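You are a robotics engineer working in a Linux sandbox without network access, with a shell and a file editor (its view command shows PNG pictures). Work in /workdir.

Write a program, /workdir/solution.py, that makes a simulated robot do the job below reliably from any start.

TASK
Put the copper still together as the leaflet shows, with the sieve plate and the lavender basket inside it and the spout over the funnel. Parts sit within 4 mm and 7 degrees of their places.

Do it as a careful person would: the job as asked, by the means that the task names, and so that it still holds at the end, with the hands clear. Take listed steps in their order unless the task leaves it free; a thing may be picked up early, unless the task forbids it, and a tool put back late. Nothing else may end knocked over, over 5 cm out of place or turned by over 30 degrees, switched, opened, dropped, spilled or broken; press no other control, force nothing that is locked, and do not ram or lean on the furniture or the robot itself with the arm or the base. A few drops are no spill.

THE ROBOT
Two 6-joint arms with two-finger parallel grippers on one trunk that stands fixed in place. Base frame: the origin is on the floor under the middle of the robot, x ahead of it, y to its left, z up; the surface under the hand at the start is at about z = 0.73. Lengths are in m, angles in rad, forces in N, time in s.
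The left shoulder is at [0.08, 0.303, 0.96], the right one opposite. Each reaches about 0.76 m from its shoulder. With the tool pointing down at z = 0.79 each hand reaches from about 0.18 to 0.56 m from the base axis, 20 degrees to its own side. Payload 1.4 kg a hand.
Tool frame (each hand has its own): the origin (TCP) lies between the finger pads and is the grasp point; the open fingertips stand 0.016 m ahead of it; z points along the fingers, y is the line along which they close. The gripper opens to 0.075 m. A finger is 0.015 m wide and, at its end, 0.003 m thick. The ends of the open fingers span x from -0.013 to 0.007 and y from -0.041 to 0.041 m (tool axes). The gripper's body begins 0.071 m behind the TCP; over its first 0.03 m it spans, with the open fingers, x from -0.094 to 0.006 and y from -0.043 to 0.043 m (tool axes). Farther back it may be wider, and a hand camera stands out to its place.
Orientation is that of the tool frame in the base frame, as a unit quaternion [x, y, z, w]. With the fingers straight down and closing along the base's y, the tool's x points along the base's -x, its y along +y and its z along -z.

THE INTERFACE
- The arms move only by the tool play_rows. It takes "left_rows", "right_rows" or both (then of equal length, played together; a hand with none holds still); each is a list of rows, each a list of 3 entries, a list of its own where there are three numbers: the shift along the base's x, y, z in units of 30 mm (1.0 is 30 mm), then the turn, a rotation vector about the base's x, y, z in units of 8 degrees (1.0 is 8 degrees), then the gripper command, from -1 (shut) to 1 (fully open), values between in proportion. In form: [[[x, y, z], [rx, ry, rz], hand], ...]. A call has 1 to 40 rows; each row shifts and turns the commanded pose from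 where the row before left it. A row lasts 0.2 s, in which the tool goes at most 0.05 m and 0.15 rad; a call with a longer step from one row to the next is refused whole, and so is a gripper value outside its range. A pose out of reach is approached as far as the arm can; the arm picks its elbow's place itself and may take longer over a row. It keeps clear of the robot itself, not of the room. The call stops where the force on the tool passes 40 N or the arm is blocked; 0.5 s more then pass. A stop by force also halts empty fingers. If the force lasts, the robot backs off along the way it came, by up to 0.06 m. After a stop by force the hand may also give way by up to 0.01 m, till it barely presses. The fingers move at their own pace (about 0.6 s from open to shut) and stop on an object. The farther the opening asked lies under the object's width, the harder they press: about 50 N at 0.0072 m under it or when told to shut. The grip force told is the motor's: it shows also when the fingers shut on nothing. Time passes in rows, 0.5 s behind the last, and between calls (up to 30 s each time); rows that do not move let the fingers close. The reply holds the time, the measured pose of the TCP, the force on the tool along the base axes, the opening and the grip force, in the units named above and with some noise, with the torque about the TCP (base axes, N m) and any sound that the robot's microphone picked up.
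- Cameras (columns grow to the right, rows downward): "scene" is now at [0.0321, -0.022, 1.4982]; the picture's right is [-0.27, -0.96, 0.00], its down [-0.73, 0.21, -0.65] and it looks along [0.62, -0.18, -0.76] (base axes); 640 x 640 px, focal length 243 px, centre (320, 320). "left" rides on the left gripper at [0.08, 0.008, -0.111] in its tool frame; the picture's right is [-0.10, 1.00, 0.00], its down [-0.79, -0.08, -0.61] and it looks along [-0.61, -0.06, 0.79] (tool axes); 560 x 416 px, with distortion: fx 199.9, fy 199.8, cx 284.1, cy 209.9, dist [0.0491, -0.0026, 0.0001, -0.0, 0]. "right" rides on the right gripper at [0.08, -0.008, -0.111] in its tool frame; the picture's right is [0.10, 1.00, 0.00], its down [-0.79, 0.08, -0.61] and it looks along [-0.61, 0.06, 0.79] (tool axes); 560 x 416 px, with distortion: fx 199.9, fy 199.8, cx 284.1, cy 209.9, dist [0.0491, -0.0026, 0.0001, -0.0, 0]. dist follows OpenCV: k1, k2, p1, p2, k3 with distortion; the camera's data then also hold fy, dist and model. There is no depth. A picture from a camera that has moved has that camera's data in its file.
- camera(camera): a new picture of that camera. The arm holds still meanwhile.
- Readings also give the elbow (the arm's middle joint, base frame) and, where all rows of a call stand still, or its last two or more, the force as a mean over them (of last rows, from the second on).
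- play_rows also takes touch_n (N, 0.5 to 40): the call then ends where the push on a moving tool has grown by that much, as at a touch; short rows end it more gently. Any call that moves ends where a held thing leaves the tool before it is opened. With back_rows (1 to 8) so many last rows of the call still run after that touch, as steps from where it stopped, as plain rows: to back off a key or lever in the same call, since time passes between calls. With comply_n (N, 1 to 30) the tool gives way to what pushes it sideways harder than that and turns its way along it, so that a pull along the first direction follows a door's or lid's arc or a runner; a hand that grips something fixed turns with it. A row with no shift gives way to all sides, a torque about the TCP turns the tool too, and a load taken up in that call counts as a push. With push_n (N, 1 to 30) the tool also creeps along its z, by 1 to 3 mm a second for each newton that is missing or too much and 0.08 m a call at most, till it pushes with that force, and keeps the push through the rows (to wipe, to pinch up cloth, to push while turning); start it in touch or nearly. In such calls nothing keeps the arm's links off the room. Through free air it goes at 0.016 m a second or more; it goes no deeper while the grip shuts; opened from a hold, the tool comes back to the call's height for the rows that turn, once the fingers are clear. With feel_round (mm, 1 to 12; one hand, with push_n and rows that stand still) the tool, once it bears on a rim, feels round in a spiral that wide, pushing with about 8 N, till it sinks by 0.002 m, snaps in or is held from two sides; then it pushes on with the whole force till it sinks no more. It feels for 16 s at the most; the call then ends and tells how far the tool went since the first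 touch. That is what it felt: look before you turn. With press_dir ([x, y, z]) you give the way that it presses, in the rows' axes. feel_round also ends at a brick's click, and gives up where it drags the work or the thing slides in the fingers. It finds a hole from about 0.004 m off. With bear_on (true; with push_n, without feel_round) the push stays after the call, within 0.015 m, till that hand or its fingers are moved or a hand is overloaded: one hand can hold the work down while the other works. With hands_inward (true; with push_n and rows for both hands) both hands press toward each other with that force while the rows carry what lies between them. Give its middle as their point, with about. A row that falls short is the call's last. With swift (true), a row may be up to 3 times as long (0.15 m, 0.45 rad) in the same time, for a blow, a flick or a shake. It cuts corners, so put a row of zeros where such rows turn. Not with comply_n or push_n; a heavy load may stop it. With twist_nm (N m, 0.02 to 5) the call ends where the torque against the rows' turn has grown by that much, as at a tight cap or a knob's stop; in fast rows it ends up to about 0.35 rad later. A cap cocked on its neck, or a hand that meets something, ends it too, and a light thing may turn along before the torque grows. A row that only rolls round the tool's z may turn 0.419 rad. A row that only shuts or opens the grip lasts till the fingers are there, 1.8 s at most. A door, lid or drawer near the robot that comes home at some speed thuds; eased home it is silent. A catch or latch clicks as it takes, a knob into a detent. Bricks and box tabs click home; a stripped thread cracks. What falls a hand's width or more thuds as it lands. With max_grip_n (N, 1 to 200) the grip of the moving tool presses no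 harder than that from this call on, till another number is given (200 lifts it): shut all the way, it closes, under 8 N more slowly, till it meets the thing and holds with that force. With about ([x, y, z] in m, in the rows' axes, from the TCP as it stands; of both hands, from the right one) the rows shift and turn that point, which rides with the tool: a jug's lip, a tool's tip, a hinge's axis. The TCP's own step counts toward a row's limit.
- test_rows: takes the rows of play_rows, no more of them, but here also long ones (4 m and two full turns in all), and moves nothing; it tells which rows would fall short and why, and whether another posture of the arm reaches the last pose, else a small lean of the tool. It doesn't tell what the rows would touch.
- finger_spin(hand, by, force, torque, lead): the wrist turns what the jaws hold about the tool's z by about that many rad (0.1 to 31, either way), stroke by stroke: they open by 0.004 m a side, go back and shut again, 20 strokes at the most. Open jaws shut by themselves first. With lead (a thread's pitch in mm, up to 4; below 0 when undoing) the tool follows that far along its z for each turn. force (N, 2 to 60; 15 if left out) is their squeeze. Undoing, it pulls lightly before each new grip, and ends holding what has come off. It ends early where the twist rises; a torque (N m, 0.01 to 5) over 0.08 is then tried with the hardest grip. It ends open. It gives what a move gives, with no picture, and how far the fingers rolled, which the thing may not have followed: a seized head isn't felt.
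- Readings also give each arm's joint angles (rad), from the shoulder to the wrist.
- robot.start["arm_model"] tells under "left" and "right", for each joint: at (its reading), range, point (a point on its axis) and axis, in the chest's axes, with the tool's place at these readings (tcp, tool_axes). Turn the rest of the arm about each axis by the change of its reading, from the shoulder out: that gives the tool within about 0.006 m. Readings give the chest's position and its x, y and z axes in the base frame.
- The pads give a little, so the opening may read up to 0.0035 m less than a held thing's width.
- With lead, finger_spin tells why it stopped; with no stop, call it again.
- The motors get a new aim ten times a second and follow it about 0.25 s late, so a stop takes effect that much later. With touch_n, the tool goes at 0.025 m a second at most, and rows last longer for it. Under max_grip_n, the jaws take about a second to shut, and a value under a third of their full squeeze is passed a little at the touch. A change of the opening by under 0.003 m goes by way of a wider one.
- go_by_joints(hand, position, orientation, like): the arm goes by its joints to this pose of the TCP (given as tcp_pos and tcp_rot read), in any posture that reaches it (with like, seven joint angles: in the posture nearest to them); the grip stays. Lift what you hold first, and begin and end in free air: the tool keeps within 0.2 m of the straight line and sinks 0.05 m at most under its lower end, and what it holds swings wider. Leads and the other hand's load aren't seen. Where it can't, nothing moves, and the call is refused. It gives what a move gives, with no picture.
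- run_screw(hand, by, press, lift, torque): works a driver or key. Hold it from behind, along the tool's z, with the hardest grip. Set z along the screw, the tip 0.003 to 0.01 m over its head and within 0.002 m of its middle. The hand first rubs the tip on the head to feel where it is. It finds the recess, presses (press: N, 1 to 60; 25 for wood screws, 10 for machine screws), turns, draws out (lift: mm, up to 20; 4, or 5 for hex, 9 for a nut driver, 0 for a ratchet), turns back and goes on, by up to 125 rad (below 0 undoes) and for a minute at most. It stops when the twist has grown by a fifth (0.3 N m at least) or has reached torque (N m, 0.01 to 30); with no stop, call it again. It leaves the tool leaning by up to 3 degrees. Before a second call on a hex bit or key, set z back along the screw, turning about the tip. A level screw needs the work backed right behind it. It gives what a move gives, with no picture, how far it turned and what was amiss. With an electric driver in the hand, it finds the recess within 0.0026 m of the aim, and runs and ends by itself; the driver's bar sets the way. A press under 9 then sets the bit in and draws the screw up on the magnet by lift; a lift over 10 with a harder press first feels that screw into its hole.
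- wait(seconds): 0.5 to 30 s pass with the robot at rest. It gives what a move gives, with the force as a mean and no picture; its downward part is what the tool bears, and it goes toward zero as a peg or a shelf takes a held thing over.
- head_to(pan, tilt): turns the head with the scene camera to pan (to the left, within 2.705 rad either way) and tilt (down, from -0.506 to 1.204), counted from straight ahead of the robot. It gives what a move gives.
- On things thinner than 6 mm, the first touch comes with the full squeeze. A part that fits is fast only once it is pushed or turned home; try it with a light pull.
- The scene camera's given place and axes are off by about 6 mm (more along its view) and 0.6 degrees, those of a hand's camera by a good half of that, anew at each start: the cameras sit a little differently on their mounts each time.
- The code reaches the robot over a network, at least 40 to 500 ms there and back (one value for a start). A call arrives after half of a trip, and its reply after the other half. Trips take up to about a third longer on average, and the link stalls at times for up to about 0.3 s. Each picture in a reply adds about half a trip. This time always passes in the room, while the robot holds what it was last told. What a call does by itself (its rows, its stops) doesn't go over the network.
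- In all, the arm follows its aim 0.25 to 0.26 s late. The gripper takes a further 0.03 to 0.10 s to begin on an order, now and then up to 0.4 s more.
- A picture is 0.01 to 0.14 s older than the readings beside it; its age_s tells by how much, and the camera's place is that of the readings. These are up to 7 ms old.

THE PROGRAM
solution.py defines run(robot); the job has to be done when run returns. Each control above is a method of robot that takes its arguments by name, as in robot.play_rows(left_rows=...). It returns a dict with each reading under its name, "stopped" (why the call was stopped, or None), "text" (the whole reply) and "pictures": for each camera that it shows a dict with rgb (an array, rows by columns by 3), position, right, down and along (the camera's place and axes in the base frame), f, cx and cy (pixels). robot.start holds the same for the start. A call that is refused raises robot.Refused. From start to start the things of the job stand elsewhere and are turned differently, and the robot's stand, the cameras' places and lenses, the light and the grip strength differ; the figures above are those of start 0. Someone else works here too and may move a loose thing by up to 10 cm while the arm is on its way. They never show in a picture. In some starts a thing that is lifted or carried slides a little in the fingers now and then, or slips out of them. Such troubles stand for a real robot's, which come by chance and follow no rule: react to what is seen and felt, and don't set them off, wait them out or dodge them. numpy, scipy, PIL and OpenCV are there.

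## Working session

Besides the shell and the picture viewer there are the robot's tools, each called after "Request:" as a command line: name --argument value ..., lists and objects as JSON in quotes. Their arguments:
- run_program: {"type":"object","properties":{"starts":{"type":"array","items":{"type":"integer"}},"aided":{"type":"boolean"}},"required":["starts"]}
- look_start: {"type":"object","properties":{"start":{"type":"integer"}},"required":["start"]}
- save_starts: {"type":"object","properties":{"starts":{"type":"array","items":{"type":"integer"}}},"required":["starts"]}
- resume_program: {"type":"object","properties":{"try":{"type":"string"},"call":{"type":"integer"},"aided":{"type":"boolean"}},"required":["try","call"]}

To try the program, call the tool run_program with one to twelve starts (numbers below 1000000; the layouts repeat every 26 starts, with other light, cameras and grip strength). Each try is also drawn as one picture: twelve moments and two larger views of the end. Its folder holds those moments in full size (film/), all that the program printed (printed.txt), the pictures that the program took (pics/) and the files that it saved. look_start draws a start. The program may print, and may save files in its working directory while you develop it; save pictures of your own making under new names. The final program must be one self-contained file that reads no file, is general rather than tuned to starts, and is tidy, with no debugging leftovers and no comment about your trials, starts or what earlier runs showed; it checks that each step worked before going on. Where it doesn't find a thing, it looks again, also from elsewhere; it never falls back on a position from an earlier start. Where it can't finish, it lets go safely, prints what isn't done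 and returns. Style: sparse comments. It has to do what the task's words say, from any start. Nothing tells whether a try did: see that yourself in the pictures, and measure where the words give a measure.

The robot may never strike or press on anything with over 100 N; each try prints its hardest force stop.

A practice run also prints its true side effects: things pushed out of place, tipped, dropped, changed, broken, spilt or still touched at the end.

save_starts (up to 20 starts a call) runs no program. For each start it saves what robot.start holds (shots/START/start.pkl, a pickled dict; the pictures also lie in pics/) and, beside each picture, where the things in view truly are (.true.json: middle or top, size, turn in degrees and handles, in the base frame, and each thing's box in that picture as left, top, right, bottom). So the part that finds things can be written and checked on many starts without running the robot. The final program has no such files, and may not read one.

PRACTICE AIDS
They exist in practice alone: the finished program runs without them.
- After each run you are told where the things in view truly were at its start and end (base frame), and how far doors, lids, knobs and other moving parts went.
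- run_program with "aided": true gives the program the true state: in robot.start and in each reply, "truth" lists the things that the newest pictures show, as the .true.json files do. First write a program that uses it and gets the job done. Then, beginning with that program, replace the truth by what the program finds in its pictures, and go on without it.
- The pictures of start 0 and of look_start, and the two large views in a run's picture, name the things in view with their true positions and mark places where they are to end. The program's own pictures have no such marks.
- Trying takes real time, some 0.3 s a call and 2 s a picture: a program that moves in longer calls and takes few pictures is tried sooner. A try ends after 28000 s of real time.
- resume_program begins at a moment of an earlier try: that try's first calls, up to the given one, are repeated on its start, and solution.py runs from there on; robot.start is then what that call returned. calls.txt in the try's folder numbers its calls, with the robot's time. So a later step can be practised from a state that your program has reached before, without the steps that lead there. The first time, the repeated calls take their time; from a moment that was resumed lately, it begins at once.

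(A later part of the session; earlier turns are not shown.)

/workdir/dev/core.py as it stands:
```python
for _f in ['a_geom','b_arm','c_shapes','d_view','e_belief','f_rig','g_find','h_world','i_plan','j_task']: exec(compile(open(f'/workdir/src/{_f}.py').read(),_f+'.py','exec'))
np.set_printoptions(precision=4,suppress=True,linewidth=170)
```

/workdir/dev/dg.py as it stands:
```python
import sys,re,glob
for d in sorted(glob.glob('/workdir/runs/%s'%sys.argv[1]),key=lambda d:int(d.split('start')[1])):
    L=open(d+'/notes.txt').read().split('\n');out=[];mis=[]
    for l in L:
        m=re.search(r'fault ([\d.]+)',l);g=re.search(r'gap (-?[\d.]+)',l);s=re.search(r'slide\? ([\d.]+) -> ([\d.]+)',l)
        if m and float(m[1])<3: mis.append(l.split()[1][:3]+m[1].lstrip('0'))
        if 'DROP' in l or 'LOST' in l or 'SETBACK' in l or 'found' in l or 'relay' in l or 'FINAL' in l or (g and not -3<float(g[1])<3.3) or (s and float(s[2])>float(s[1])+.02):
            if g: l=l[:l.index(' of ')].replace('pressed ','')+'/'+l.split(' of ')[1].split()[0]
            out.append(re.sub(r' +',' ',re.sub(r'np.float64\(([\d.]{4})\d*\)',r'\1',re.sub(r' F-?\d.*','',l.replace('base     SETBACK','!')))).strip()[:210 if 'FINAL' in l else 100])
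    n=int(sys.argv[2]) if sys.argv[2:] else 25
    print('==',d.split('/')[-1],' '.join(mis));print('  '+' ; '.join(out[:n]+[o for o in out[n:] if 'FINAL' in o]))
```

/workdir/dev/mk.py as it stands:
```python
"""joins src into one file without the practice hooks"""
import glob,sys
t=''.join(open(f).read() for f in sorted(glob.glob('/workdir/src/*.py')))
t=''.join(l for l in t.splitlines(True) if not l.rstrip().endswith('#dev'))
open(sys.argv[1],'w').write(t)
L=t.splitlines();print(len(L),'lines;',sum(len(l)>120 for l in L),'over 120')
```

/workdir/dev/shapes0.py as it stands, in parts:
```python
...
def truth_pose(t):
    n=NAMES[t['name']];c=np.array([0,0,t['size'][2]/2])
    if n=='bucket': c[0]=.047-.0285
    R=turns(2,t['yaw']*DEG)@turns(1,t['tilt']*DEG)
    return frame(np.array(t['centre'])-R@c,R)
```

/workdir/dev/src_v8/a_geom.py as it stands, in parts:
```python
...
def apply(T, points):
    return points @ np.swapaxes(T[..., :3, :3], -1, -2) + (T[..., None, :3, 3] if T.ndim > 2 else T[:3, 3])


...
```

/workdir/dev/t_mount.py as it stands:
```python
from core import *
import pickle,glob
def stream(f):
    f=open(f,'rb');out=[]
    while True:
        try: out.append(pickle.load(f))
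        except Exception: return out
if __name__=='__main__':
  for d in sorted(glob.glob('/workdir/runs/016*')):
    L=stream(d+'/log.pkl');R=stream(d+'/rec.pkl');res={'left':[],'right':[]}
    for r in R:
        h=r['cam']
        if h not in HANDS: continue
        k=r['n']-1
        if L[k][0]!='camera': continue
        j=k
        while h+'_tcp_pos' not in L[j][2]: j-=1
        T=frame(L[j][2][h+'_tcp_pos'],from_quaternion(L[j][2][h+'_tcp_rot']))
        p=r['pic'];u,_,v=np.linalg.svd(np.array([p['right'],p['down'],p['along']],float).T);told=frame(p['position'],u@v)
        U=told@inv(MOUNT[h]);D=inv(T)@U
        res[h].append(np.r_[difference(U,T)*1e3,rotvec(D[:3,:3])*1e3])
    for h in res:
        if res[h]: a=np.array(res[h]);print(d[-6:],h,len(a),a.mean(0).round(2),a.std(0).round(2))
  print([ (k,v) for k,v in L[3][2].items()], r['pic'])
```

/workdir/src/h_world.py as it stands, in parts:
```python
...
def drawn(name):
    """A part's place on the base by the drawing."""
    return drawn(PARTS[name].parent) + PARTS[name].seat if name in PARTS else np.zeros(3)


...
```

View /workdir/pics/a.png

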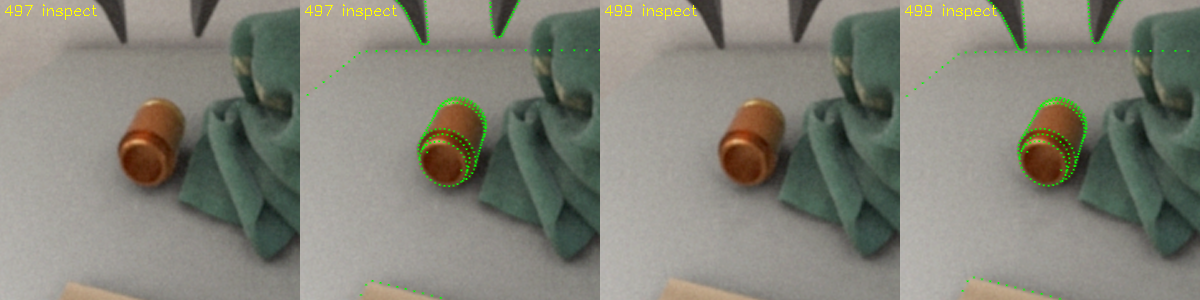

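Request:
run_program --starts '[60,64,61,63,71,72,73,74]' --aided true

```text
start 60: the program ran to its end; ended at 1953 s after 970 calls; force stops 0; side effects: none; picture: runs/030_start60/film.png
truly, at the start (base frame, m): still base middle [0.541, -0.326, 0.741], turned 76.0 degrees; spirit burner middle [0.41, -0.039, 0.758], turned -66.0 degrees; stove ring middle [0.559, 0.098, 0.754], turned -74.0 degrees; copper boiler middle [0.577, 0.012, 0.773], turned -90.0 degrees; sieve plate middle [0.348, -0.024, 0.755], turned 99.0 degrees; copper column middle [0.715, 0.044, 0.756], turned 95.0 degrees; lavender basket middle [0.44, 0.094, 0.749], turned 76.0 degrees; onion helmet middle [0.354, -0.192, 0.758], turned -74.0 degrees; square pillar middle [0.38, -0.54, 0.773], turned -90.0 degrees; blue receiving flask middle [0.388, -0.297, 0.754], turned -38.0 degrees; porcelain funnel middle [0.324, -0.481, 0.745], turned 27.0 degrees; cooling bucket middle [0.459, -0.645, 0.781], turned -173.0 degrees; cooling coil middle [0.36, -0.408, 0.769], turned -157.0 degrees; swan neck middle [0.597, -0.609, 0.782], turned -90.0 degrees; thermometer middle [0.483, -0.726, 0.745], turned -60.0 degrees; boiler board middle [0.485, -0.04, 0.736], turned -90.0 degrees
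truly, at the end (base frame, m): still base middle [0.542, -0.326, 0.741], turned 76.0 degrees; stove ring middle [0.523, -0.409, 0.77], turned -117.0 degrees; copper boiler middle [0.523, -0.41, 0.823], turned -148.0 degrees; copper column middle [0.524, -0.41, 0.876], turned 62.0 degrees; lavender basket middle [0.524, -0.41, 0.893], turned 2.0 degrees; onion helmet middle [0.524, -0.409, 0.922], turned -103.0 degrees; square pillar middle [0.55, -0.292, 0.773], turned -103.0 degrees; blue receiving flask middle [0.565, -0.231, 0.764], turned -29.0 degrees; porcelain funnel middle [0.565, -0.23, 0.791], turned 65.0 degrees; cooling bucket middle [0.555, -0.274, 0.837], turned 77.0 degrees; cooling coil middle [0.552, -0.292, 0.855], turned -142.0 degrees; swan neck middle [0.538, -0.352, 0.93], turned 77.0 degrees; thermometer middle [0.524, -0.409, 0.978], turned -27.0 degrees
Setback: the right arm was stopped: stopped in row 9 (right hand): the held thing left the tool; the commanded pose is now the measured one
Setback: the boiler slipped out of the fingers
The still is assembled.
calls 970 real 2114 cpu 472 mem 485

start 64: the program ran to its end; ended at 1816 s after 988 calls; force stops 0; side effects: none; picture: runs/030_start64/film.png
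truly, at the start (base frame, m): still base middle [0.517, -0.292, 0.741], turned -94.0 degrees; spirit burner middle [0.363, 0.065, 0.758], turned -2.0 degrees; stove ring middle [0.516, 0.13, 0.761], turned -5.0 degrees; copper boiler middle [0.416, 0.162, 0.765], turned -77.0 degrees; sieve plate middle [0.338, -0.065, 0.755], turned -34.0 degrees; copper column middle [0.305, 0.165, 0.756], turned -150.0 degrees; lavender basket middle [0.52, 0.053, 0.759], turned 89.0 degrees; onion helmet middle [0.343, -0.217, 0.758], turned 117.0 degrees; square pillar middle [0.33, -0.49, 0.773], turned -90.0 degrees; blue receiving flask middle [0.292, -0.315, 0.754], turned 16.0 degrees; porcelain funnel middle [0.604, -0.658, 0.745], turned 82.0 degrees; cooling bucket middle [0.474, -0.718, 0.751], turned 20.0 degrees; cooling coil middle [0.353, -0.419, 0.769], turned -113.0 degrees; swan neck middle [0.547, -0.56, 0.782], turned -90.0 degrees; thermometer middle [0.277, -0.421, 0.745], turned 47.0 degrees; cooler board middle [0.435, -0.56, 0.766], turned -90.0 degrees
truly, at the end (base frame, m): still base middle [0.517, -0.292, 0.741], turned -94.0 degrees; spirit burner middle [0.523, -0.208, 0.762], turned 121.0 degrees; stove ring middle [0.525, -0.207, 0.77], turned -54.0 degrees; copper boiler middle [0.526, -0.207, 0.823], turned -128.0 degrees; sieve plate middle [0.527, -0.207, 0.855], turned -75.0 degrees; copper column middle [0.526, -0.207, 0.876], turned 160.0 degrees; lavender basket middle [0.527, -0.207, 0.893], turned 58.0 degrees; onion helmet middle [0.525, -0.207, 0.922], turned 113.0 degrees; square pillar middle [0.514, -0.327, 0.773], turned -94.0 degrees; blue receiving flask middle [0.51, -0.389, 0.764], turned 87.0 degrees; porcelain funnel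 middle [0.511, -0.389, 0.791], turned 121.0 degrees; cooling bucket middle [0.513, -0.345, 0.837], turned -94.0 degrees; cooling coil middle [0.515, -0.326, 0.855], turned -102.0 degrees; swan neck middle [0.521, -0.266, 0.93], turned -94.0 degrees; thermometer middle [0.525, -0.206, 0.978], turned 18.0 degrees; cooler board middle [0.435, -0.56, 0.766], turned -90.0 degrees
Setback: the right arm was stopped: stopped in row 5 (right hand): the held thing left the tool; the commanded pose is now the measured one
Setback: the bucket slipped out of the fingers
Setback: the bucket is not where it was
Setback: the seat of the bucket has moved
Setback: the right arm was stopped: stopped in row 3 (right hand): the held thing left the tool; the commanded pose is now the measured one
The still is assembled.
calls 988 real 2051 cpu 387 mem 402

start 61: the program ran to its end; ended at 1152 s after 643 calls; force stops 0; side effects: none; picture: runs/030_start61/film.png
truly, at the start (base frame, m): still base middle [0.388, -0.035, 0.741], turned -27.0 degrees; spirit burner middle [0.314, 0.401, 0.742], turned -160.0 degrees; stove ring middle [0.349, 0.231, 0.766], turned -85.0 degrees; copper boiler middle [0.477, 0.312, 0.773], turned -90.0 degrees; sieve plate middle [0.52, 0.149, 0.751], turned 155.0 degrees; copper column middle [0.517, 0.402, 0.756], turned 73.0 degrees; lavender basket middle [0.489, 0.228, 0.761], turned 114.0 degrees; onion helmet middle [0.44, 0.139, 0.76], turned -37.0 degrees; square pillar middle [0.28, -0.24, 0.773], turned -90.0 degrees; blue receiving flask middle [0.366, -0.224, 0.77], turned -87.0 degrees; porcelain funnel middle [0.353, -0.458, 0.745], turned -39.0 degrees; cooling bucket middle [0.289, -0.335, 0.781], turned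 -7.0 degrees; cooling coil middle [0.417, -0.341, 0.785], turned 12.0 degrees; swan neck middle [0.497, -0.31, 0.782], turned -90.0 degrees; thermometer middle [0.46, -0.433, 0.745], turned 16.0 degrees; cooler board middle [0.385, -0.31, 0.766], turned -90.0 degrees
truly, at the end (base frame, m): still base middle [0.389, -0.035, 0.741], turned -27.0 degrees; spirit burner middle [0.313, 0.003, 0.762], turned -82.0 degrees; stove ring middle [0.312, 0.003, 0.77], turned -119.0 degrees; copper boiler middle [0.312, 0.003, 0.823], turned -139.0 degrees; copper column middle [0.312, 0.003, 0.876], turned 7.0 degrees; onion helmet middle [0.312, 0.002, 0.922], turned -43.0 degrees; square pillar middle [0.42, -0.05, 0.773], turned -26.0 degrees; blue receiving flask middle [0.475, -0.078, 0.764], turned -74.0 degrees; porcelain funnel middle [0.475, -0.078, 0.791], turned 16.0 degrees; cooling bucket middle [0.436, -0.058, 0.837], turned -26.0 degrees; cooling coil middle [0.42, -0.051, 0.855], turned 54.0 degrees; swan neck middle [0.365, -0.024, 0.93], turned -26.0 degrees; thermometer middle [0.312, 0.003, 0.977], turned 147.0 degrees; boiler board middle [0.385, 0.26, 0.736], turned -90.0 degrees; cooler board middle [0.385, -0.31, 0.766], turned -90.0 degrees
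The still is assembled.
calls 643 real 1323 cpu 227 mem 360

start 63: the program ran to its end; ended at 1494 s after 725 calls; force stops 0; side effects: none; picture: runs/030_start63/film.png
truly, at the start (base frame, m): still base middle [0.422, 0.018, 0.741], turned 76.0 degrees; spirit burner middle [0.27, 0.181, 0.746], turned -169.0 degrees; stove ring middle [0.231, 0.263, 0.766], turned -133.0 degrees; copper boiler middle [0.427, 0.362, 0.773], turned -90.0 degrees; sieve plate middle [0.222, 0.014, 0.743], turned -29.0 degrees; copper column middle [0.325, 0.452, 0.756], turned -102.0 degrees; lavender basket middle [0.485, 0.441, 0.749], turned -165.0 degrees; onion helmet middle [0.197, 0.125, 0.758], turned 152.0 degrees; square pillar middle [0.246, -0.192, 0.773], turned -92.0 degrees; blue receiving flask middle [0.21, -0.353, 0.77], turned 97.0 degrees; porcelain funnel middle [0.182, -0.261, 0.745], turned 92.0 degrees; cooling bucket middle [0.363, -0.329, 0.781], turned -177.0 degrees; cooling coil middle [0.306, -0.242, 0.785], turned 134.0 degrees; swan neck middle [0.46, -0.27, 0.782], turned -92.0 degrees; thermometer middle [0.201, -0.103, 0.745], turned 121.0 degrees; boiler board middle [0.335, 0.31, 0.736], turned -90.0 degrees
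truly, at the end (base frame, m): still base middle [0.423, 0.018, 0.741], turned 76.0 degrees; spirit burner middle [0.401, -0.065, 0.762], turned -34.0 degrees; stove ring middle [0.402, -0.065, 0.77], turned -27.0 degrees; copper boiler middle [0.401, -0.066, 0.823], turned -151.0 degrees; copper column middle [0.402, -0.066, 0.876], turned 169.0 degrees; onion helmet middle [0.402, -0.064, 0.922], turned 17.0 degrees; square pillar middle [0.432, 0.052, 0.773], turned -104.0 degrees; blue receiving flask middle [0.447, 0.113, 0.764], turned -112.0 degrees; porcelain funnel middle [0.448, 0.114, 0.791], turned -119.0 degrees; cooling bucket middle [0.435, 0.069, 0.837], turned 78.0 degrees; cooling coil middle [0.432, 0.052, 0.855], turned -164.0 degrees; swan neck middle [0.417, -0.007, 0.93], turned 76.0 degrees; thermometer middle [0.403, -0.065, 0.977], turned -132.0 degrees; boiler board middle [0.335, 0.31, 0.736], turned -90.0 degrees; cooler board middle [0.348, -0.266, 0.766], turned -92.0 degrees
The still is assembled.
calls 725 real 1577 cpu 262 mem 388

start 71: the program ran to its end; ended at 1610 s after 808 calls; force stops 0; side effects: none; picture: runs/030_start71/film.png
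truly, at the start (base frame, m): still base middle [0.462, -0.18, 0.741], turned -93.0 degrees; spirit burner middle [0.276, 0.168, 0.745], turned 88.0 degrees; stove ring middle [0.457, 0.147, 0.766], turned 17.0 degrees; copper boiler middle [0.656, 0.211, 0.765], turned 31.0 degrees; sieve plate middle [0.32, 0.244, 0.743], turned 176.0 degrees; copper column middle [0.626, -0.053, 0.756], turned 107.0 degrees; lavender basket middle [0.59, -0.17, 0.749], turned 162.0 degrees; onion helmet middle [0.546, 0.053, 0.766], turned -87.0 degrees; square pillar middle [0.33, -0.39, 0.773], turned -90.0 degrees; blue receiving flask middle [0.631, -0.373, 0.747], turned -103.0 degrees; porcelain funnel middle [0.335, -0.289, 0.745], turned 141.0 degrees; cooling bucket middle [0.313, -0.605, 0.765], turned 11.0 degrees; cooling coil middle [0.345, -0.206, 0.769], turned 49.0 degrees; swan neck middle [0.547, -0.46, 0.782], turned -90.0 degrees; thermometer middle [0.282, -0.471, 0.745], turned -172.0 degrees; cooler board middle [0.435, -0.46, 0.766], turned -90.0 degrees
truly, at the end (base frame, m): still base middle [0.463, -0.179, 0.741], turned -93.0 degrees; spirit burner middle [0.466, -0.095, 0.762], turned 157.0 degrees; stove ring middle [0.467, -0.095, 0.77], turned -14.0 degrees; copper boiler middle [0.468, -0.095, 0.823], turned -8.0 degrees; copper column middle [0.468, -0.094, 0.876], turned 89.0 degrees; lavender basket middle [0.469, -0.094, 0.893], turned 115.0 degrees; onion helmet middle [0.468, -0.095, 0.922], turned -88.0 degrees; square pillar middle [0.461, -0.214, 0.773], turned -93.0 degrees; blue receiving flask middle [0.459, -0.277, 0.764], turned -14.0 degrees; porcelain funnel middle [0.46, -0.276, 0.791], turned -84.0 degrees; cooling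 bucket middle [0.461, -0.233, 0.837], turned -93.0 degrees; cooling coil middle [0.463, -0.215, 0.855], turned 44.0 degrees; swan neck middle [0.466, -0.154, 0.93], turned -93.0 degrees; thermometer middle [0.469, -0.094, 0.978], turned -143.0 degrees; cooler board middle [0.435, -0.46, 0.766], turned -90.0 degrees; boiler board middle [0.45, 0.099, 0.736], turned -88.0 degrees
Setback: the funnel is not where it was
The still is assembled.
calls 808 real 1794 cpu 404 mem 406

start 72: the program ran to its end; ended at 1063 s after 590 calls; force stops 0; side effects: none; picture: runs/030_start72/film.png
truly, at the start (base frame, m): still base middle [0.469, -0.219, 0.741], turned -80.0 degrees; spirit burner middle [0.479, 0.006, 0.754], turned 6.0 degrees; stove ring middle [0.599, 0.206, 0.754], turned 151.0 degrees; copper boiler middle [0.577, 0.112, 0.773], turned -90.0 degrees; sieve plate middle [0.342, -0.009, 0.755], turned 90.0 degrees; copper column middle [0.508, 0.237, 0.756], turned -84.0 degrees; lavender basket middle [0.621, -0.136, 0.749], turned 61.0 degrees; onion helmet middle [0.387, 0.242, 0.758], turned 25.0 degrees; square pillar middle [0.374, -0.437, 0.773], turned -91.0 degrees; blue receiving flask middle [0.349, -0.221, 0.754], turned -162.0 degrees; porcelain funnel middle [0.326, -0.296, 0.745], turned -146.0 degrees; cooling bucket middle [0.436, -0.669, 0.765], turned -73.0 degrees; cooling coil middle [0.444, -0.472, 0.785], turned -179.0 degrees; swan neck middle [0.59, -0.509, 0.782], turned -91.0 degrees; thermometer middle [0.622, -0.356, 0.745], turned -44.0 degrees; cooler board middle [0.478, -0.508, 0.766], turned -91.0 degrees
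truly, at the end (base frame, m): still base middle [0.469, -0.218, 0.741], turned -80.0 degrees; spirit burner middle [0.454, -0.135, 0.762], turned -61.0 degrees; stove ring middle [0.455, -0.135, 0.77], turned 115.0 degrees; copper boiler middle [0.456, -0.136, 0.823], turned -122.0 degrees; copper column middle [0.456, -0.136, 0.876], turned -118.0 degrees; onion helmet middle [0.457, -0.136, 0.922], turned -11.0 degrees; square pillar middle [0.475, -0.253, 0.773], turned -81.0 degrees; blue receiving flask middle [0.486, -0.314, 0.764], turned 178.0 degrees; porcelain funnel middle [0.486, -0.314, 0.791], turned -151.0 degrees; cooling bucket middle [0.478, -0.271, 0.837], turned -82.0 degrees; cooling coil middle [0.477, -0.253, 0.855], turned -141.0 degrees; swan neck middle [0.467, -0.194, 0.93], turned -80.0 degrees; thermometer middle [0.457, -0.135, 0.977], turned -20.0 degrees; cooler board middle [0.478, -0.508, 0.766], turned -91.0 degrees
The still is assembled.
calls 590 real 1225 cpu 179 mem 363

start 73: the program ran to its end; ended at 1002 s after 586 calls; force stops 0; side effects: none; picture: runs/030_start73/film.png
truly, at the start (base frame, m): still base middle [0.488, 0.043, 0.741], turned -88.0 degrees; spirit burner middle [0.333, 0.194, 0.746], turned 164.0 degrees; stove ring middle [0.302, 0.327, 0.766], turned -20.0 degrees; copper boiler middle [0.553, 0.484, 0.765], turned -145.0 degrees; sieve plate middle [0.287, 0.436, 0.743], turned 42.0 degrees; copper column middle [0.43, 0.258, 0.764], turned -90.0 degrees; lavender basket middle [0.362, 0.11, 0.749], turned -165.0 degrees; onion helmet middle [0.448, 0.498, 0.758], turned 152.0 degrees; square pillar middle [0.33, -0.19, 0.773], turned -90.0 degrees; porcelain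 funnel middle [0.301, -0.413, 0.745], turned 166.0 degrees; cooling bucket middle [0.45, -0.341, 0.781], turned -19.0 degrees; cooling coil middle [0.443, -0.216, 0.785], turned 159.0 degrees; swan neck middle [0.547, -0.26, 0.782], turned -90.0 degrees; thermometer middle [0.308, -0.019, 0.745], turned 159.0 degrees; cooler board middle [0.435, -0.26, 0.766], turned -90.0 degrees; boiler board middle [0.435, 0.31, 0.736], turned -90.0 degrees
truly, at the end (base frame, m): still base middle [0.488, 0.043, 0.741], turned -88.0 degrees; spirit burner middle [0.485, 0.128, 0.762], turned 145.0 degrees; stove ring middle [0.485, 0.128, 0.77], turned -41.0 degrees; copper boiler middle [0.486, 0.127, 0.823], turned 166.0 degrees; copper column middle [0.486, 0.128, 0.876], turned -112.0 degrees; onion helmet middle [0.487, 0.128, 0.922], turned 101.0 degrees; square pillar middle [0.49, 0.008, 0.773], turned -88.0 degrees; blue receiving flask middle [0.492, -0.053, 0.764], turned -84.0 degrees; porcelain funnel middle [0.492, -0.052, 0.791], turned -116.0 degrees; cooling bucket middle [0.491, -0.01, 0.837], turned -88.0 degrees; cooling coil middle [0.49, 0.009, 0.855], turned 177.0 degrees; swan neck middle [0.489, 0.069, 0.93], turned -88.0 degrees; thermometer middle [0.487, 0.128, 0.977], turned -173.0 degrees; boiler board middle [0.435, 0.31, 0.736], turned -90.0 degrees; cooler board middle [0.435, -0.26, 0.766], turned -90.0 degrees
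The still is assembled.
calls 586 real 1165 cpu 182 mem 372

start 74: the program ran to its end; ended at 1282 s after 711 calls; force stops 0; side effects: none; picture: runs/030_start74/film.png
truly, at the start (base frame, m): still base middle [0.455, 0.007, 0.741], turned -87.0 degrees; spirit burner middle [0.287, 0.073, 0.746], turned 25.0 degrees; stove ring middle [0.41, 0.336, 0.766], turned -87.0 degrees; sieve plate middle [0.349, 0.111, 0.743], turned 139.0 degrees; copper column middle [0.321, 0.183, 0.756], turned -112.0 degrees; lavender basket middle [0.399, 0.428, 0.754], turned 73.0 degrees; onion helmet middle [0.292, 0.469, 0.758], turned -78.0 degrees; square pillar middle [0.33, -0.19, 0.773], turned -90.0 degrees; blue receiving flask middle [0.382, -0.403, 0.747], turned -179.0 degrees; porcelain funnel middle [0.311, -0.071, 0.745], turned 95.0 degrees; cooling bucket middle [0.469, -0.31, 0.781], turned -1.0 degrees; cooling coil middle [0.571, 0.059, 0.769], turned 25.0 degrees; swan neck middle [0.547, -0.26, 0.782], turned -90.0 degrees; thermometer middle [0.608, -0.201, 0.745], turned 97.0 degrees; boiler board middle [0.435, 0.31, 0.736], turned -90.0 degrees; cooler board middle [0.435, -0.26, 0.766], turned -90.0 degrees
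truly, at the end (base frame, m): still base middle [0.455, 0.007, 0.741], turned -87.0 degrees; spirit burner middle [0.451, 0.092, 0.762], turned 111.0 degrees; stove ring middle [0.451, 0.091, 0.77], turned -113.0 degrees; copper boiler middle [0.452, 0.091, 0.823], turned -130.0 degrees; copper column middle [0.452, 0.09, 0.876], turned -109.0 degrees; onion helmet middle [0.452, 0.091, 0.922], turned -149.0 degrees; square pillar middle [0.457, -0.028, 0.773], turned -87.0 degrees; blue receiving flask middle [0.46, -0.089, 0.764], turned -5.0 degrees; porcelain funnel middle [0.46, -0.09, 0.791], turned 67.0 degrees; cooling bucket middle [0.458, -0.046, 0.837], turned -87.0 degrees; cooling coil middle [0.458, -0.028, 0.855], turned 34.0 degrees; swan neck middle [0.455, 0.032, 0.93], turned -87.0 degrees; thermometer middle [0.452, 0.092, 0.977], turned 140.0 degrees; boiler board middle [0.435, 0.31, 0.736], turned -90.0 degrees; cooler board middle [0.435, -0.26, 0.766], turned -90.0 degrees
The still is assembled.
calls 711 real 1479 cpu 253 mem 385
```

```bash
cd /workdir; python dev/mk.py /tmp/x.py 2>&1 | tail -2; python dev/dg.py '030*' 30
```

```text
2620 lines; 0 over 120
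== 030_start60 fla.15 pil.12 bur.21 fun.31 sto.33 buc.21 boi.63 coi.47 sie.70 col.99 col1.07 col.80 bas.70 bas.65 hel1.06 hel1.01 hel.71 swa.56 the1.45 the1.48 the.84 the.95 the1.44 the1.47 the.88 fun.38 the.66
  210 stove gap 3.8/6.0 ; 234 bucket plan right c9.5 lean 30 30 relay t0 ; 315 ! the right arm was stopped: stopped in row 9 (right hand): the held thing left the tool; the co ; 316 ! the boiler slipped out of the fingers ; 327 boiler found {'boiler': [0.51, 0.49, 0.5]} ; 327 boiler plan right c25.8 lean 40 57 relay t75 ; 333 boiler LOST ; 339 boiler found {'boiler': [0.66, 0.66, 0.56]} ; 453 column plan left c13.5 lean 60 60 relay t0 ; 670 swan plan right c43.4 lean 36 39 relay t4 ; 706 swan plan right c27.5 lean 56 56 relay t5 ; 723 swan slide? 0.64 -> 0.67 [-1.1 -0.4 0.3 -0.2 0.3 -0.2] ; 851 thermometer gap 13.1/13.6 ; 999 FINAL fl1.0 pi0.5 bu0.7 fu1.9 st1.6 bu0.1 bo2.2 co2.1 si3.0 co3.0 ba3.0 he2.6 sw2.6 th2.6t5
== 030_start61 fla.24 pil.17 bur.32 fun.24 sto.11 buc.11 boi.22 coi.31 sie.38 col.21 bas.13 hel.32 swa.30 the.37 fun.17 the.25
  105 pillar gap 11.3/12.1 ; 133 pillar slide? 0.42 -> 0.54 [ 1.2 2.7 -3. 2.7 -1.2 0. ] ; 140 burner plan left c23.6 lean 33 10 relay t90 ; 999 FINAL fl1.1 pi0.9 bu0.6 fu1.1 st1.4 bu1.5 bo1.4 co1.5 si1.6 co1.4 ba1.4 he2.0 sw1.5 th1.7
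== 030_start63 fla.21 pil.27 bur.25 fun.52 sto.39 buc.31 boi.47 coi.48 sie.32 col.78 col.61 bas.81 bas.83 bas.55 hel.68 swa.47 the.78 the.78 fun.53 the.70
  57 funnel found {'funnel': [0.63, 0.63, 0.56]} ; 105 pillar slide? 0.47 -> 0.54 [-0.1 2.4 -1.5 2.4 0.2 0.1] ; 108 pillar slide? 0.50 -> 0.55 [ 0.5 3. -1.4 3.5 -0.5 0. ] ; 129 pillar gap 9.4/12.0 ; 132 pillar slide? 0.46 -> 0.53 [ 0.3 2.4 -1.6 2.6 -0.4 -0.3] ; 196 coil plan right c4.4 lean 0 0 relay t0 ; 999 FINAL fl1.0 pi0.5 bu1.5 fu2.4 st0.7 bu1.3y2 bo2.1 co1.6 si1.5 co1.6 ba0.7 he0.6 sw0.6 th1.3
== 030_start64 fla.16 pil.19 bur.42 fun.32 sto.21 pil.09 buc.20 boi.38 coi.43 sie.74 sie.68 col.48 bas.66 hel.71 hel.68 swa.32 the.43 fun.43 the.48
  106 pillar gap 3.9/12.1 ; 134 pillar gap 3.6/12.1 ; 161 pillar gap 14.8/12.1 ; 298 bucket plan right c17.4 lean 41 41 relay t89 ; 314 bucket slide? 0.10 -> 0.33 [ 2.6 0.9 -20. 2.9 0.3 -0.4] ; 315 ! the right arm was stopped: stopped in row 5 (right hand): the held thing left the tool; the co ; 316 ! the bucket slipped out of the fingers ; 323 bucket found {'bucket': [0.58, 0.7, 0.5]} ; 323 bucket plan right c18.1 lean 31 31 relay t90 ; 330 ! the bucket is not where it was ; 336 bucket LOST ; 342 bucket found {'bucket': [0.64, 0.72, 0.5]} ; 342 bucket plan right c16.0 lean 42 42 relay t89 ; 392 bucket slide? 0.58 -> 0.64 [ 1.7 -1.2 0.3 -0.3 -0.4 0.6] ; 407 bucket gap 4.9/10.0 ; 411 ! the seat of the bucket has moved ; 431 bucket gap 10.3/10.1 ; 457 bucket gap 8.2/10.1 ; 479 bucket gap 10.0/10.1 ; 504 bucket gap 10.6/10.1 ; 528 bucket gap 9.9/10.1 ; 551 bucket gap 10.8/10.1 ; 600 bucket gap 10.7/10.6 ; 638 boiler slide? 0.18 -> 0.64 [ 0.4 -3. -11.7 1.2 -2.1 0.1] ; 640 ! the right arm was stopped: stopped in row 3 (right hand): the held thing left the tool; the co ; 647 boiler found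 {'boiler': [0.67, 0.67, 0.56]} ; 913 swan slide? 0.39 -> 0.73 [-5.4 -7.3 6.2 -4.8 4.9 1.4] ; 999 FINAL fl0.3 pi0.6 bu0.8 fu0.8 st2.1 bu0.5 bo3.1 co1.8 si4.1 co3.1 ba4.1 he2.1 sw2.3 th2.4
== 030_start71 fla.28 pil.26 bur.31 fun.35 sto.23 buc.15 boi.22 coi.25 sie.40 col.49 bas.55 hel.71 hel.63 swa.36 the.34 fun.39 the.40
  57 burner found {'burner': [0.45, 0.48, 0.47]} ; 57 flask plan right c16.2 lean 29 30 relay t90 ; 169 burner plan left c21.9 lean 15 20 relay t90 ; 176 burner LOST ; 182 burner found {} ; 202 burner found {'burner': [0.48, 0.48, 0.38]} ; 206 burner plan left c22.3 lean 19 20 relay t90 ; 213 burner LOST ; 219 burner found {} ; 239 burner found {'burner': [0.48, 0.45, 0.38]} ; 247 burner plan left c22.1 lean 2 0 relay t90 ; 254 burner RIVAL found ; 264 burner plan left c23.7 lean 19 20 relay t90 ; 344 ! the funnel is not where it was ; 350 funnel LOST ; 356 funnel found {'funnel': [0.75, 0.75, 0.5]} ; 733 swan slide? 0.32 -> 0.70 [-6. -6.1 6. -4.1 4.5 0.6] ; 999 FINAL fl1.6 pi0.2 bu1.7 fu2.1 st1.0 bu1.0 bo1.0 co2.6 si1.6 co0.6 ba1.6 he1.0 sw1.8 th1.6
== 030_start72 fla.07 pil.28 bur.30 fun.23 sto.39 buc.26 boi.25 coi.36 sie.29 col.62 bas.46 hel.65 swa.50 the.35 fun.29 the.47
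  435 basket gap 27.5/28.1 ; 999 FINAL fl0.5 pi0.5 bu0.7 fu0.5 st1.0 bu0.4y-2 bo2.5 co2.5 si2.8 co2.5 ba2.8 he3.2 sw2.7 th3.0
== 030_start73 fla.27 pil.19 bur.28 fun.35 sto.25 buc.26 boi.38 coi.65 sie.35 col.26 bas.28 hel.59 swa.38 the.39 fun.39 the.39
  513 swan gap 7.2/9.0 ; 999 FINAL fl1.1 pi0.8 bu0.1 fu2.0 st0.1 bu1.2 bo1.4 co2.0 si1.0 co1.0 ba1.4 he2.0 sw2.0 th2.2
== 030_start74 fla.38 pil.21 bur.13 fun.33 sto.28 buc.27 boi.47 coi.72 coi.89 coi.53 sie.34 col.60 bas.61 hel.82 hel.77 swa.16 the.25 fun.35 the.42
  37 flask plan right c12.9 lean 3 0 relay t90 ; 339 coil slide? 0.39 -> 0.59 [ 2.5 -1.9 -12.2 -1.7 -2.3 -0. ] ; 366 coil gap 3.5/57.6 ; 367 coil slide? 0.34 -> 0.55 [-9.6 10.6 -4.1 6.7 6.1 0.1] ; 371 coil slide? 0.44 -> 0.54 [ 6.1 -5.5 -0. -3.8 -4.3 -0. ] ; 636 swan gap 7.2/9.0 ; 999 FINAL fl0.9 pi0.2 bu0.5 fu0.2 st1.0 bu0.5 bo1.7 co1.9 si2.6 co2.4 ba3.2 he1.7 sw1.5 th1.8
```

```bash
cd /workdir/dev; cat > t_bias.py <<'E'
from spy import *
from t_mount import stream
import glob,sys
rows=collections.defaultdict(list)
for d in sorted(sum((glob.glob('/workdir/runs/'+p) for p in sys.argv[1:]),[])):
    if not glob.glob(d+'/rec.pkl'): continue
    R=stream(d+'/rec.pkl');F={};fin=None;first={}
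    for r in R:
        F.update(r['truth'])
        if r['tag']=='final': fin=r;FF=dict(F)
    if fin is None or 'base' not in FF: continue
    G=truth_pose(FF['base']);B=fin['things']
    for n in PARTS:
        if n not in FF or n in('bucket','swan'): continue
        t=(FF[n]['centre']-apply(G,drawn(n)))[:2]*1e3;b=(apply(B[n],SHAPES[n].centre)-apply(B['base'],drawn(n)))[:2]*1e3
        p=PARTS[n].parent;p={'swan':'helmet','bucket':'pillar'}.get(p,p)
        tp=t*0 if p=='base' else (FF[p]['centre']-apply(G,drawn(p)))[:2]*1e3;bp=b*0 if p=='base' else (apply(B[p],SHAPES[p].centre)-apply(B['base'],drawn(p)))[:2]*1e3
        if norm(t)<8: rows[n].append(np.r_[t,b,t-b,t-tp,b-bp,norm(t)])
for n,v in rows.items():
    v=np.array(v);print('%-12s %d'%(n,len(v)),*['%s %5.1f %5.1f (%.1f %.1f)'%(k,*v[:,2*i:2*i+2].mean(0),*v[:,2*i:2*i+2].std(0)) for i,k in enumerate(('true','bel','t-b','rel true','rel bel'))],'max %.1f'%v[:,-1].max())
E
python t_bias.py '027*' '029*' '030*' '026*'; python t_bias.py '030*'
```

```text
flask        25 true   0.3   0.2 (0.9 0.8) bel   0.3   0.2 (0.6 0.6) t-b   0.1   0.0 (0.6 0.4) rel true   0.3   0.2 (0.9 0.8) rel bel   0.3   0.2 (0.6 0.6) max 2.7
pillar       25 true   0.1   0.0 (0.4 0.4) bel   0.1   0.1 (0.2 0.2) t-b   0.0  -0.1 (0.5 0.5) rel true   0.1   0.0 (0.4 0.4) rel bel   0.1   0.1 (0.2 0.2) max 1.2
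burner       25 true  -0.1  -0.5 (0.9 0.6) bel  -0.2  -0.6 (0.5 0.5) t-b   0.1   0.0 (0.7 0.5) rel true  -0.1  -0.5 (0.9 0.6) rel bel  -0.2  -0.6 (0.5 0.5) max 1.9
funnel       25 true   0.6   0.5 (0.8 1.2) bel   0.7   0.4 (0.6 0.9) t-b  -0.1   0.2 (0.5 0.5) rel true   0.3   0.3 (0.6 0.8) rel bel   0.5   0.2 (0.6 0.8) max 3.2
stove        25 true   0.6  -0.7 (0.8 0.5) bel   0.4  -0.7 (0.5 0.3) t-b   0.2   0.1 (0.7 0.5) rel true   0.6  -0.7 (0.8 0.5) rel bel   0.4  -0.7 (0.5 0.3) max 2.2
boiler       25 true   0.9  -0.9 (1.1 0.6) bel   0.7  -0.9 (0.5 0.6) t-b   0.2  -0.0 (0.9 0.5) rel true   0.4  -0.2 (0.6 0.5) rel bel   0.3  -0.1 (0.4 0.5) max 3.1
coil         25 true   1.1   0.2 (0.7 0.9) bel   1.3   0.7 (0.4 0.8) t-b  -0.2  -0.5 (0.5 0.5) rel true   1.0   0.2 (0.8 0.8) rel bel   1.2   0.5 (0.5 0.8) max 2.4
sieve        25 true   1.1  -0.9 (1.3 1.0) bel   1.2  -1.0 (0.8 0.8) t-b  -0.1   0.1 (1.1 0.7) rel true   0.2   0.0 (0.7 0.7) rel bel   0.5  -0.1 (0.6 0.5) max 4.1
column       25 true   0.9  -0.7 (1.0 0.9) bel   0.8  -0.8 (0.7 0.8) t-b   0.1   0.0 (0.9 0.6) rel true   0.0   0.2 (0.6 0.6) rel bel   0.1   0.1 (0.6 0.5) max 3.1
basket       25 true   1.2  -0.6 (1.3 1.1) bel   1.2  -0.6 (1.0 1.2) t-b   0.1  -0.0 (1.0 0.7) rel true   0.3   0.1 (0.5 0.7) rel bel   0.4   0.2 (0.6 0.6) max 4.1
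helmet       25 true   0.8  -0.8 (1.2 0.7) bel   0.5  -0.8 (1.0 0.5) t-b   0.2  -0.0 (1.1 0.5) rel true  -0.2  -0.0 (0.6 1.0) rel bel  -0.2  -0.0 (0.6 0.6) max 3.2
thermometer  25 true   0.8  -0.4 (1.4 0.9) bel   0.6  -0.1 (1.4 0.9) t-b   0.2  -0.2 (1.2 0.6) rel true   0.1   0.4 (0.7 0.7) rel bel   0.1   0.6 (0.6 0.7) max 3.0
flask        8 true   0.1   0.3 (0.5 0.8) bel   0.3   0.3 (0.5 0.5) t-b  -0.2   0.0 (0.5 0.5) rel true   0.1   0.3 (0.5 0.8) rel bel   0.3   0.3 (0.5 0.5) max 1.6
pillar       8 true   0.0   0.0 (0.4 0.4) bel   0.2   0.2 (0.2 0.2) t-b  -0.2  -0.2 (0.6 0.4) rel true   0.0   0.0 (0.4 0.4) rel bel   0.2   0.2 (0.2 0.2) max 0.9
burner       8 true  -0.4  -0.5 (0.6 0.3) bel  -0.4  -0.4 (0.6 0.5) t-b  -0.1  -0.0 (0.8 0.3) rel true  -0.4  -0.5 (0.6 0.3) rel bel  -0.4  -0.4 (0.6 0.5) max 1.7
funnel       8 true   0.5   0.7 (0.9 1.0) bel   0.9   0.5 (0.7 0.8) t-b  -0.4   0.2 (0.5 0.5) rel true   0.4   0.4 (0.5 0.7) rel bel   0.6   0.2 (0.7 0.7) max 2.4
stove        8 true   0.3  -0.5 (1.0 0.4) bel   0.4  -0.7 (0.5 0.4) t-b  -0.1   0.2 (0.8 0.4) rel true   0.3  -0.5 (1.0 0.4) rel bel   0.4  -0.7 (0.5 0.4) max 2.1
boiler       8 true   0.8  -1.0 (1.4 0.6) bel   0.8  -0.7 (0.6 0.5) t-b   0.1  -0.3 (1.1 0.4) rel true   0.5  -0.5 (0.7 0.5) rel bel   0.4  -0.0 (0.4 0.4) max 3.1
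coil         8 true   1.0   0.0 (0.7 0.6) bel   1.2   0.5 (0.3 0.8) t-b  -0.2  -0.5 (0.5 0.6) rel true   1.0   0.0 (0.9 0.7) rel bel   1.0   0.3 (0.3 0.8) max 2.1
sieve        8 true   1.6  -0.6 (1.7 0.7) bel   1.6  -0.8 (1.0 0.7) t-b  -0.0   0.2 (1.4 0.4) rel true   0.7   0.4 (0.4 0.7) rel bel   0.8  -0.0 (0.6 0.4) max 4.1
column       8 true   1.1  -0.9 (1.4 0.8) bel   1.1  -0.8 (0.7 0.9) t-b   0.0  -0.1 (1.2 0.4) rel true   0.3   0.1 (0.4 0.6) rel bel   0.3  -0.0 (0.6 0.5) max 3.1
basket       8 true   1.5  -0.6 (1.6 1.1) bel   1.5  -0.4 (1.1 1.4) t-b  -0.0  -0.2 (1.1 0.7) rel true   0.4   0.3 (0.5 0.7) rel bel   0.4   0.4 (0.6 0.6) max 4.1
helmet       8 true   1.2  -0.6 (1.4 0.8) bel   1.0  -0.7 (0.9 0.6) t-b   0.2   0.1 (1.4 0.6) rel true   0.1   0.3 (0.6 1.0) rel bel  -0.1   0.1 (0.6 0.6) max 3.2
thermometer  8 true   1.5  -0.1 (1.2 0.6) bel   1.4  -0.0 (1.3 0.9) t-b   0.1  -0.1 (1.4 0.7) rel true   0.2   0.5 (0.4 0.7) rel bel   0.4   0.7 (0.5 0.7) max 2.8
```

```bash
cd /workdir; ls; wc -l src/*; cat dev/mk.py; cat dev/stub.py
```

```text
dev
lay.py
pics
runs
shots
solution.py
src
start0
   345 src/a_geom.py
    79 src/b_arm.py
   116 src/c_shapes.py
   173 src/d_view.py
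   266 src/e_belief.py
    78 src/f_rig.py
   153 src/g_find.py
   494 src/h_world.py
   333 src/i_plan.py
   610 src/j_task.py
  2647 total
"""joins src into one file without the practice hooks"""
import glob,sys
t=''.join(open(f).read() for f in sorted(glob.glob('/workdir/src/*.py')))
t=''.join(l for l in t.splitlines(True) if not l.rstrip().endswith('#dev'))
open(sys.argv[1],'w').write(t)
L=t.splitlines();print(len(L),'lines;',sum(len(l)>120 for l in L),'over 120')
import sys,os; os.environ['OMP_NUM_THREADS']=os.environ['OPENBLAS_NUM_THREADS']='1'; sys.path.insert(0,'/workdir/dev')
from spy import *
def run(robot): go(robot)
```

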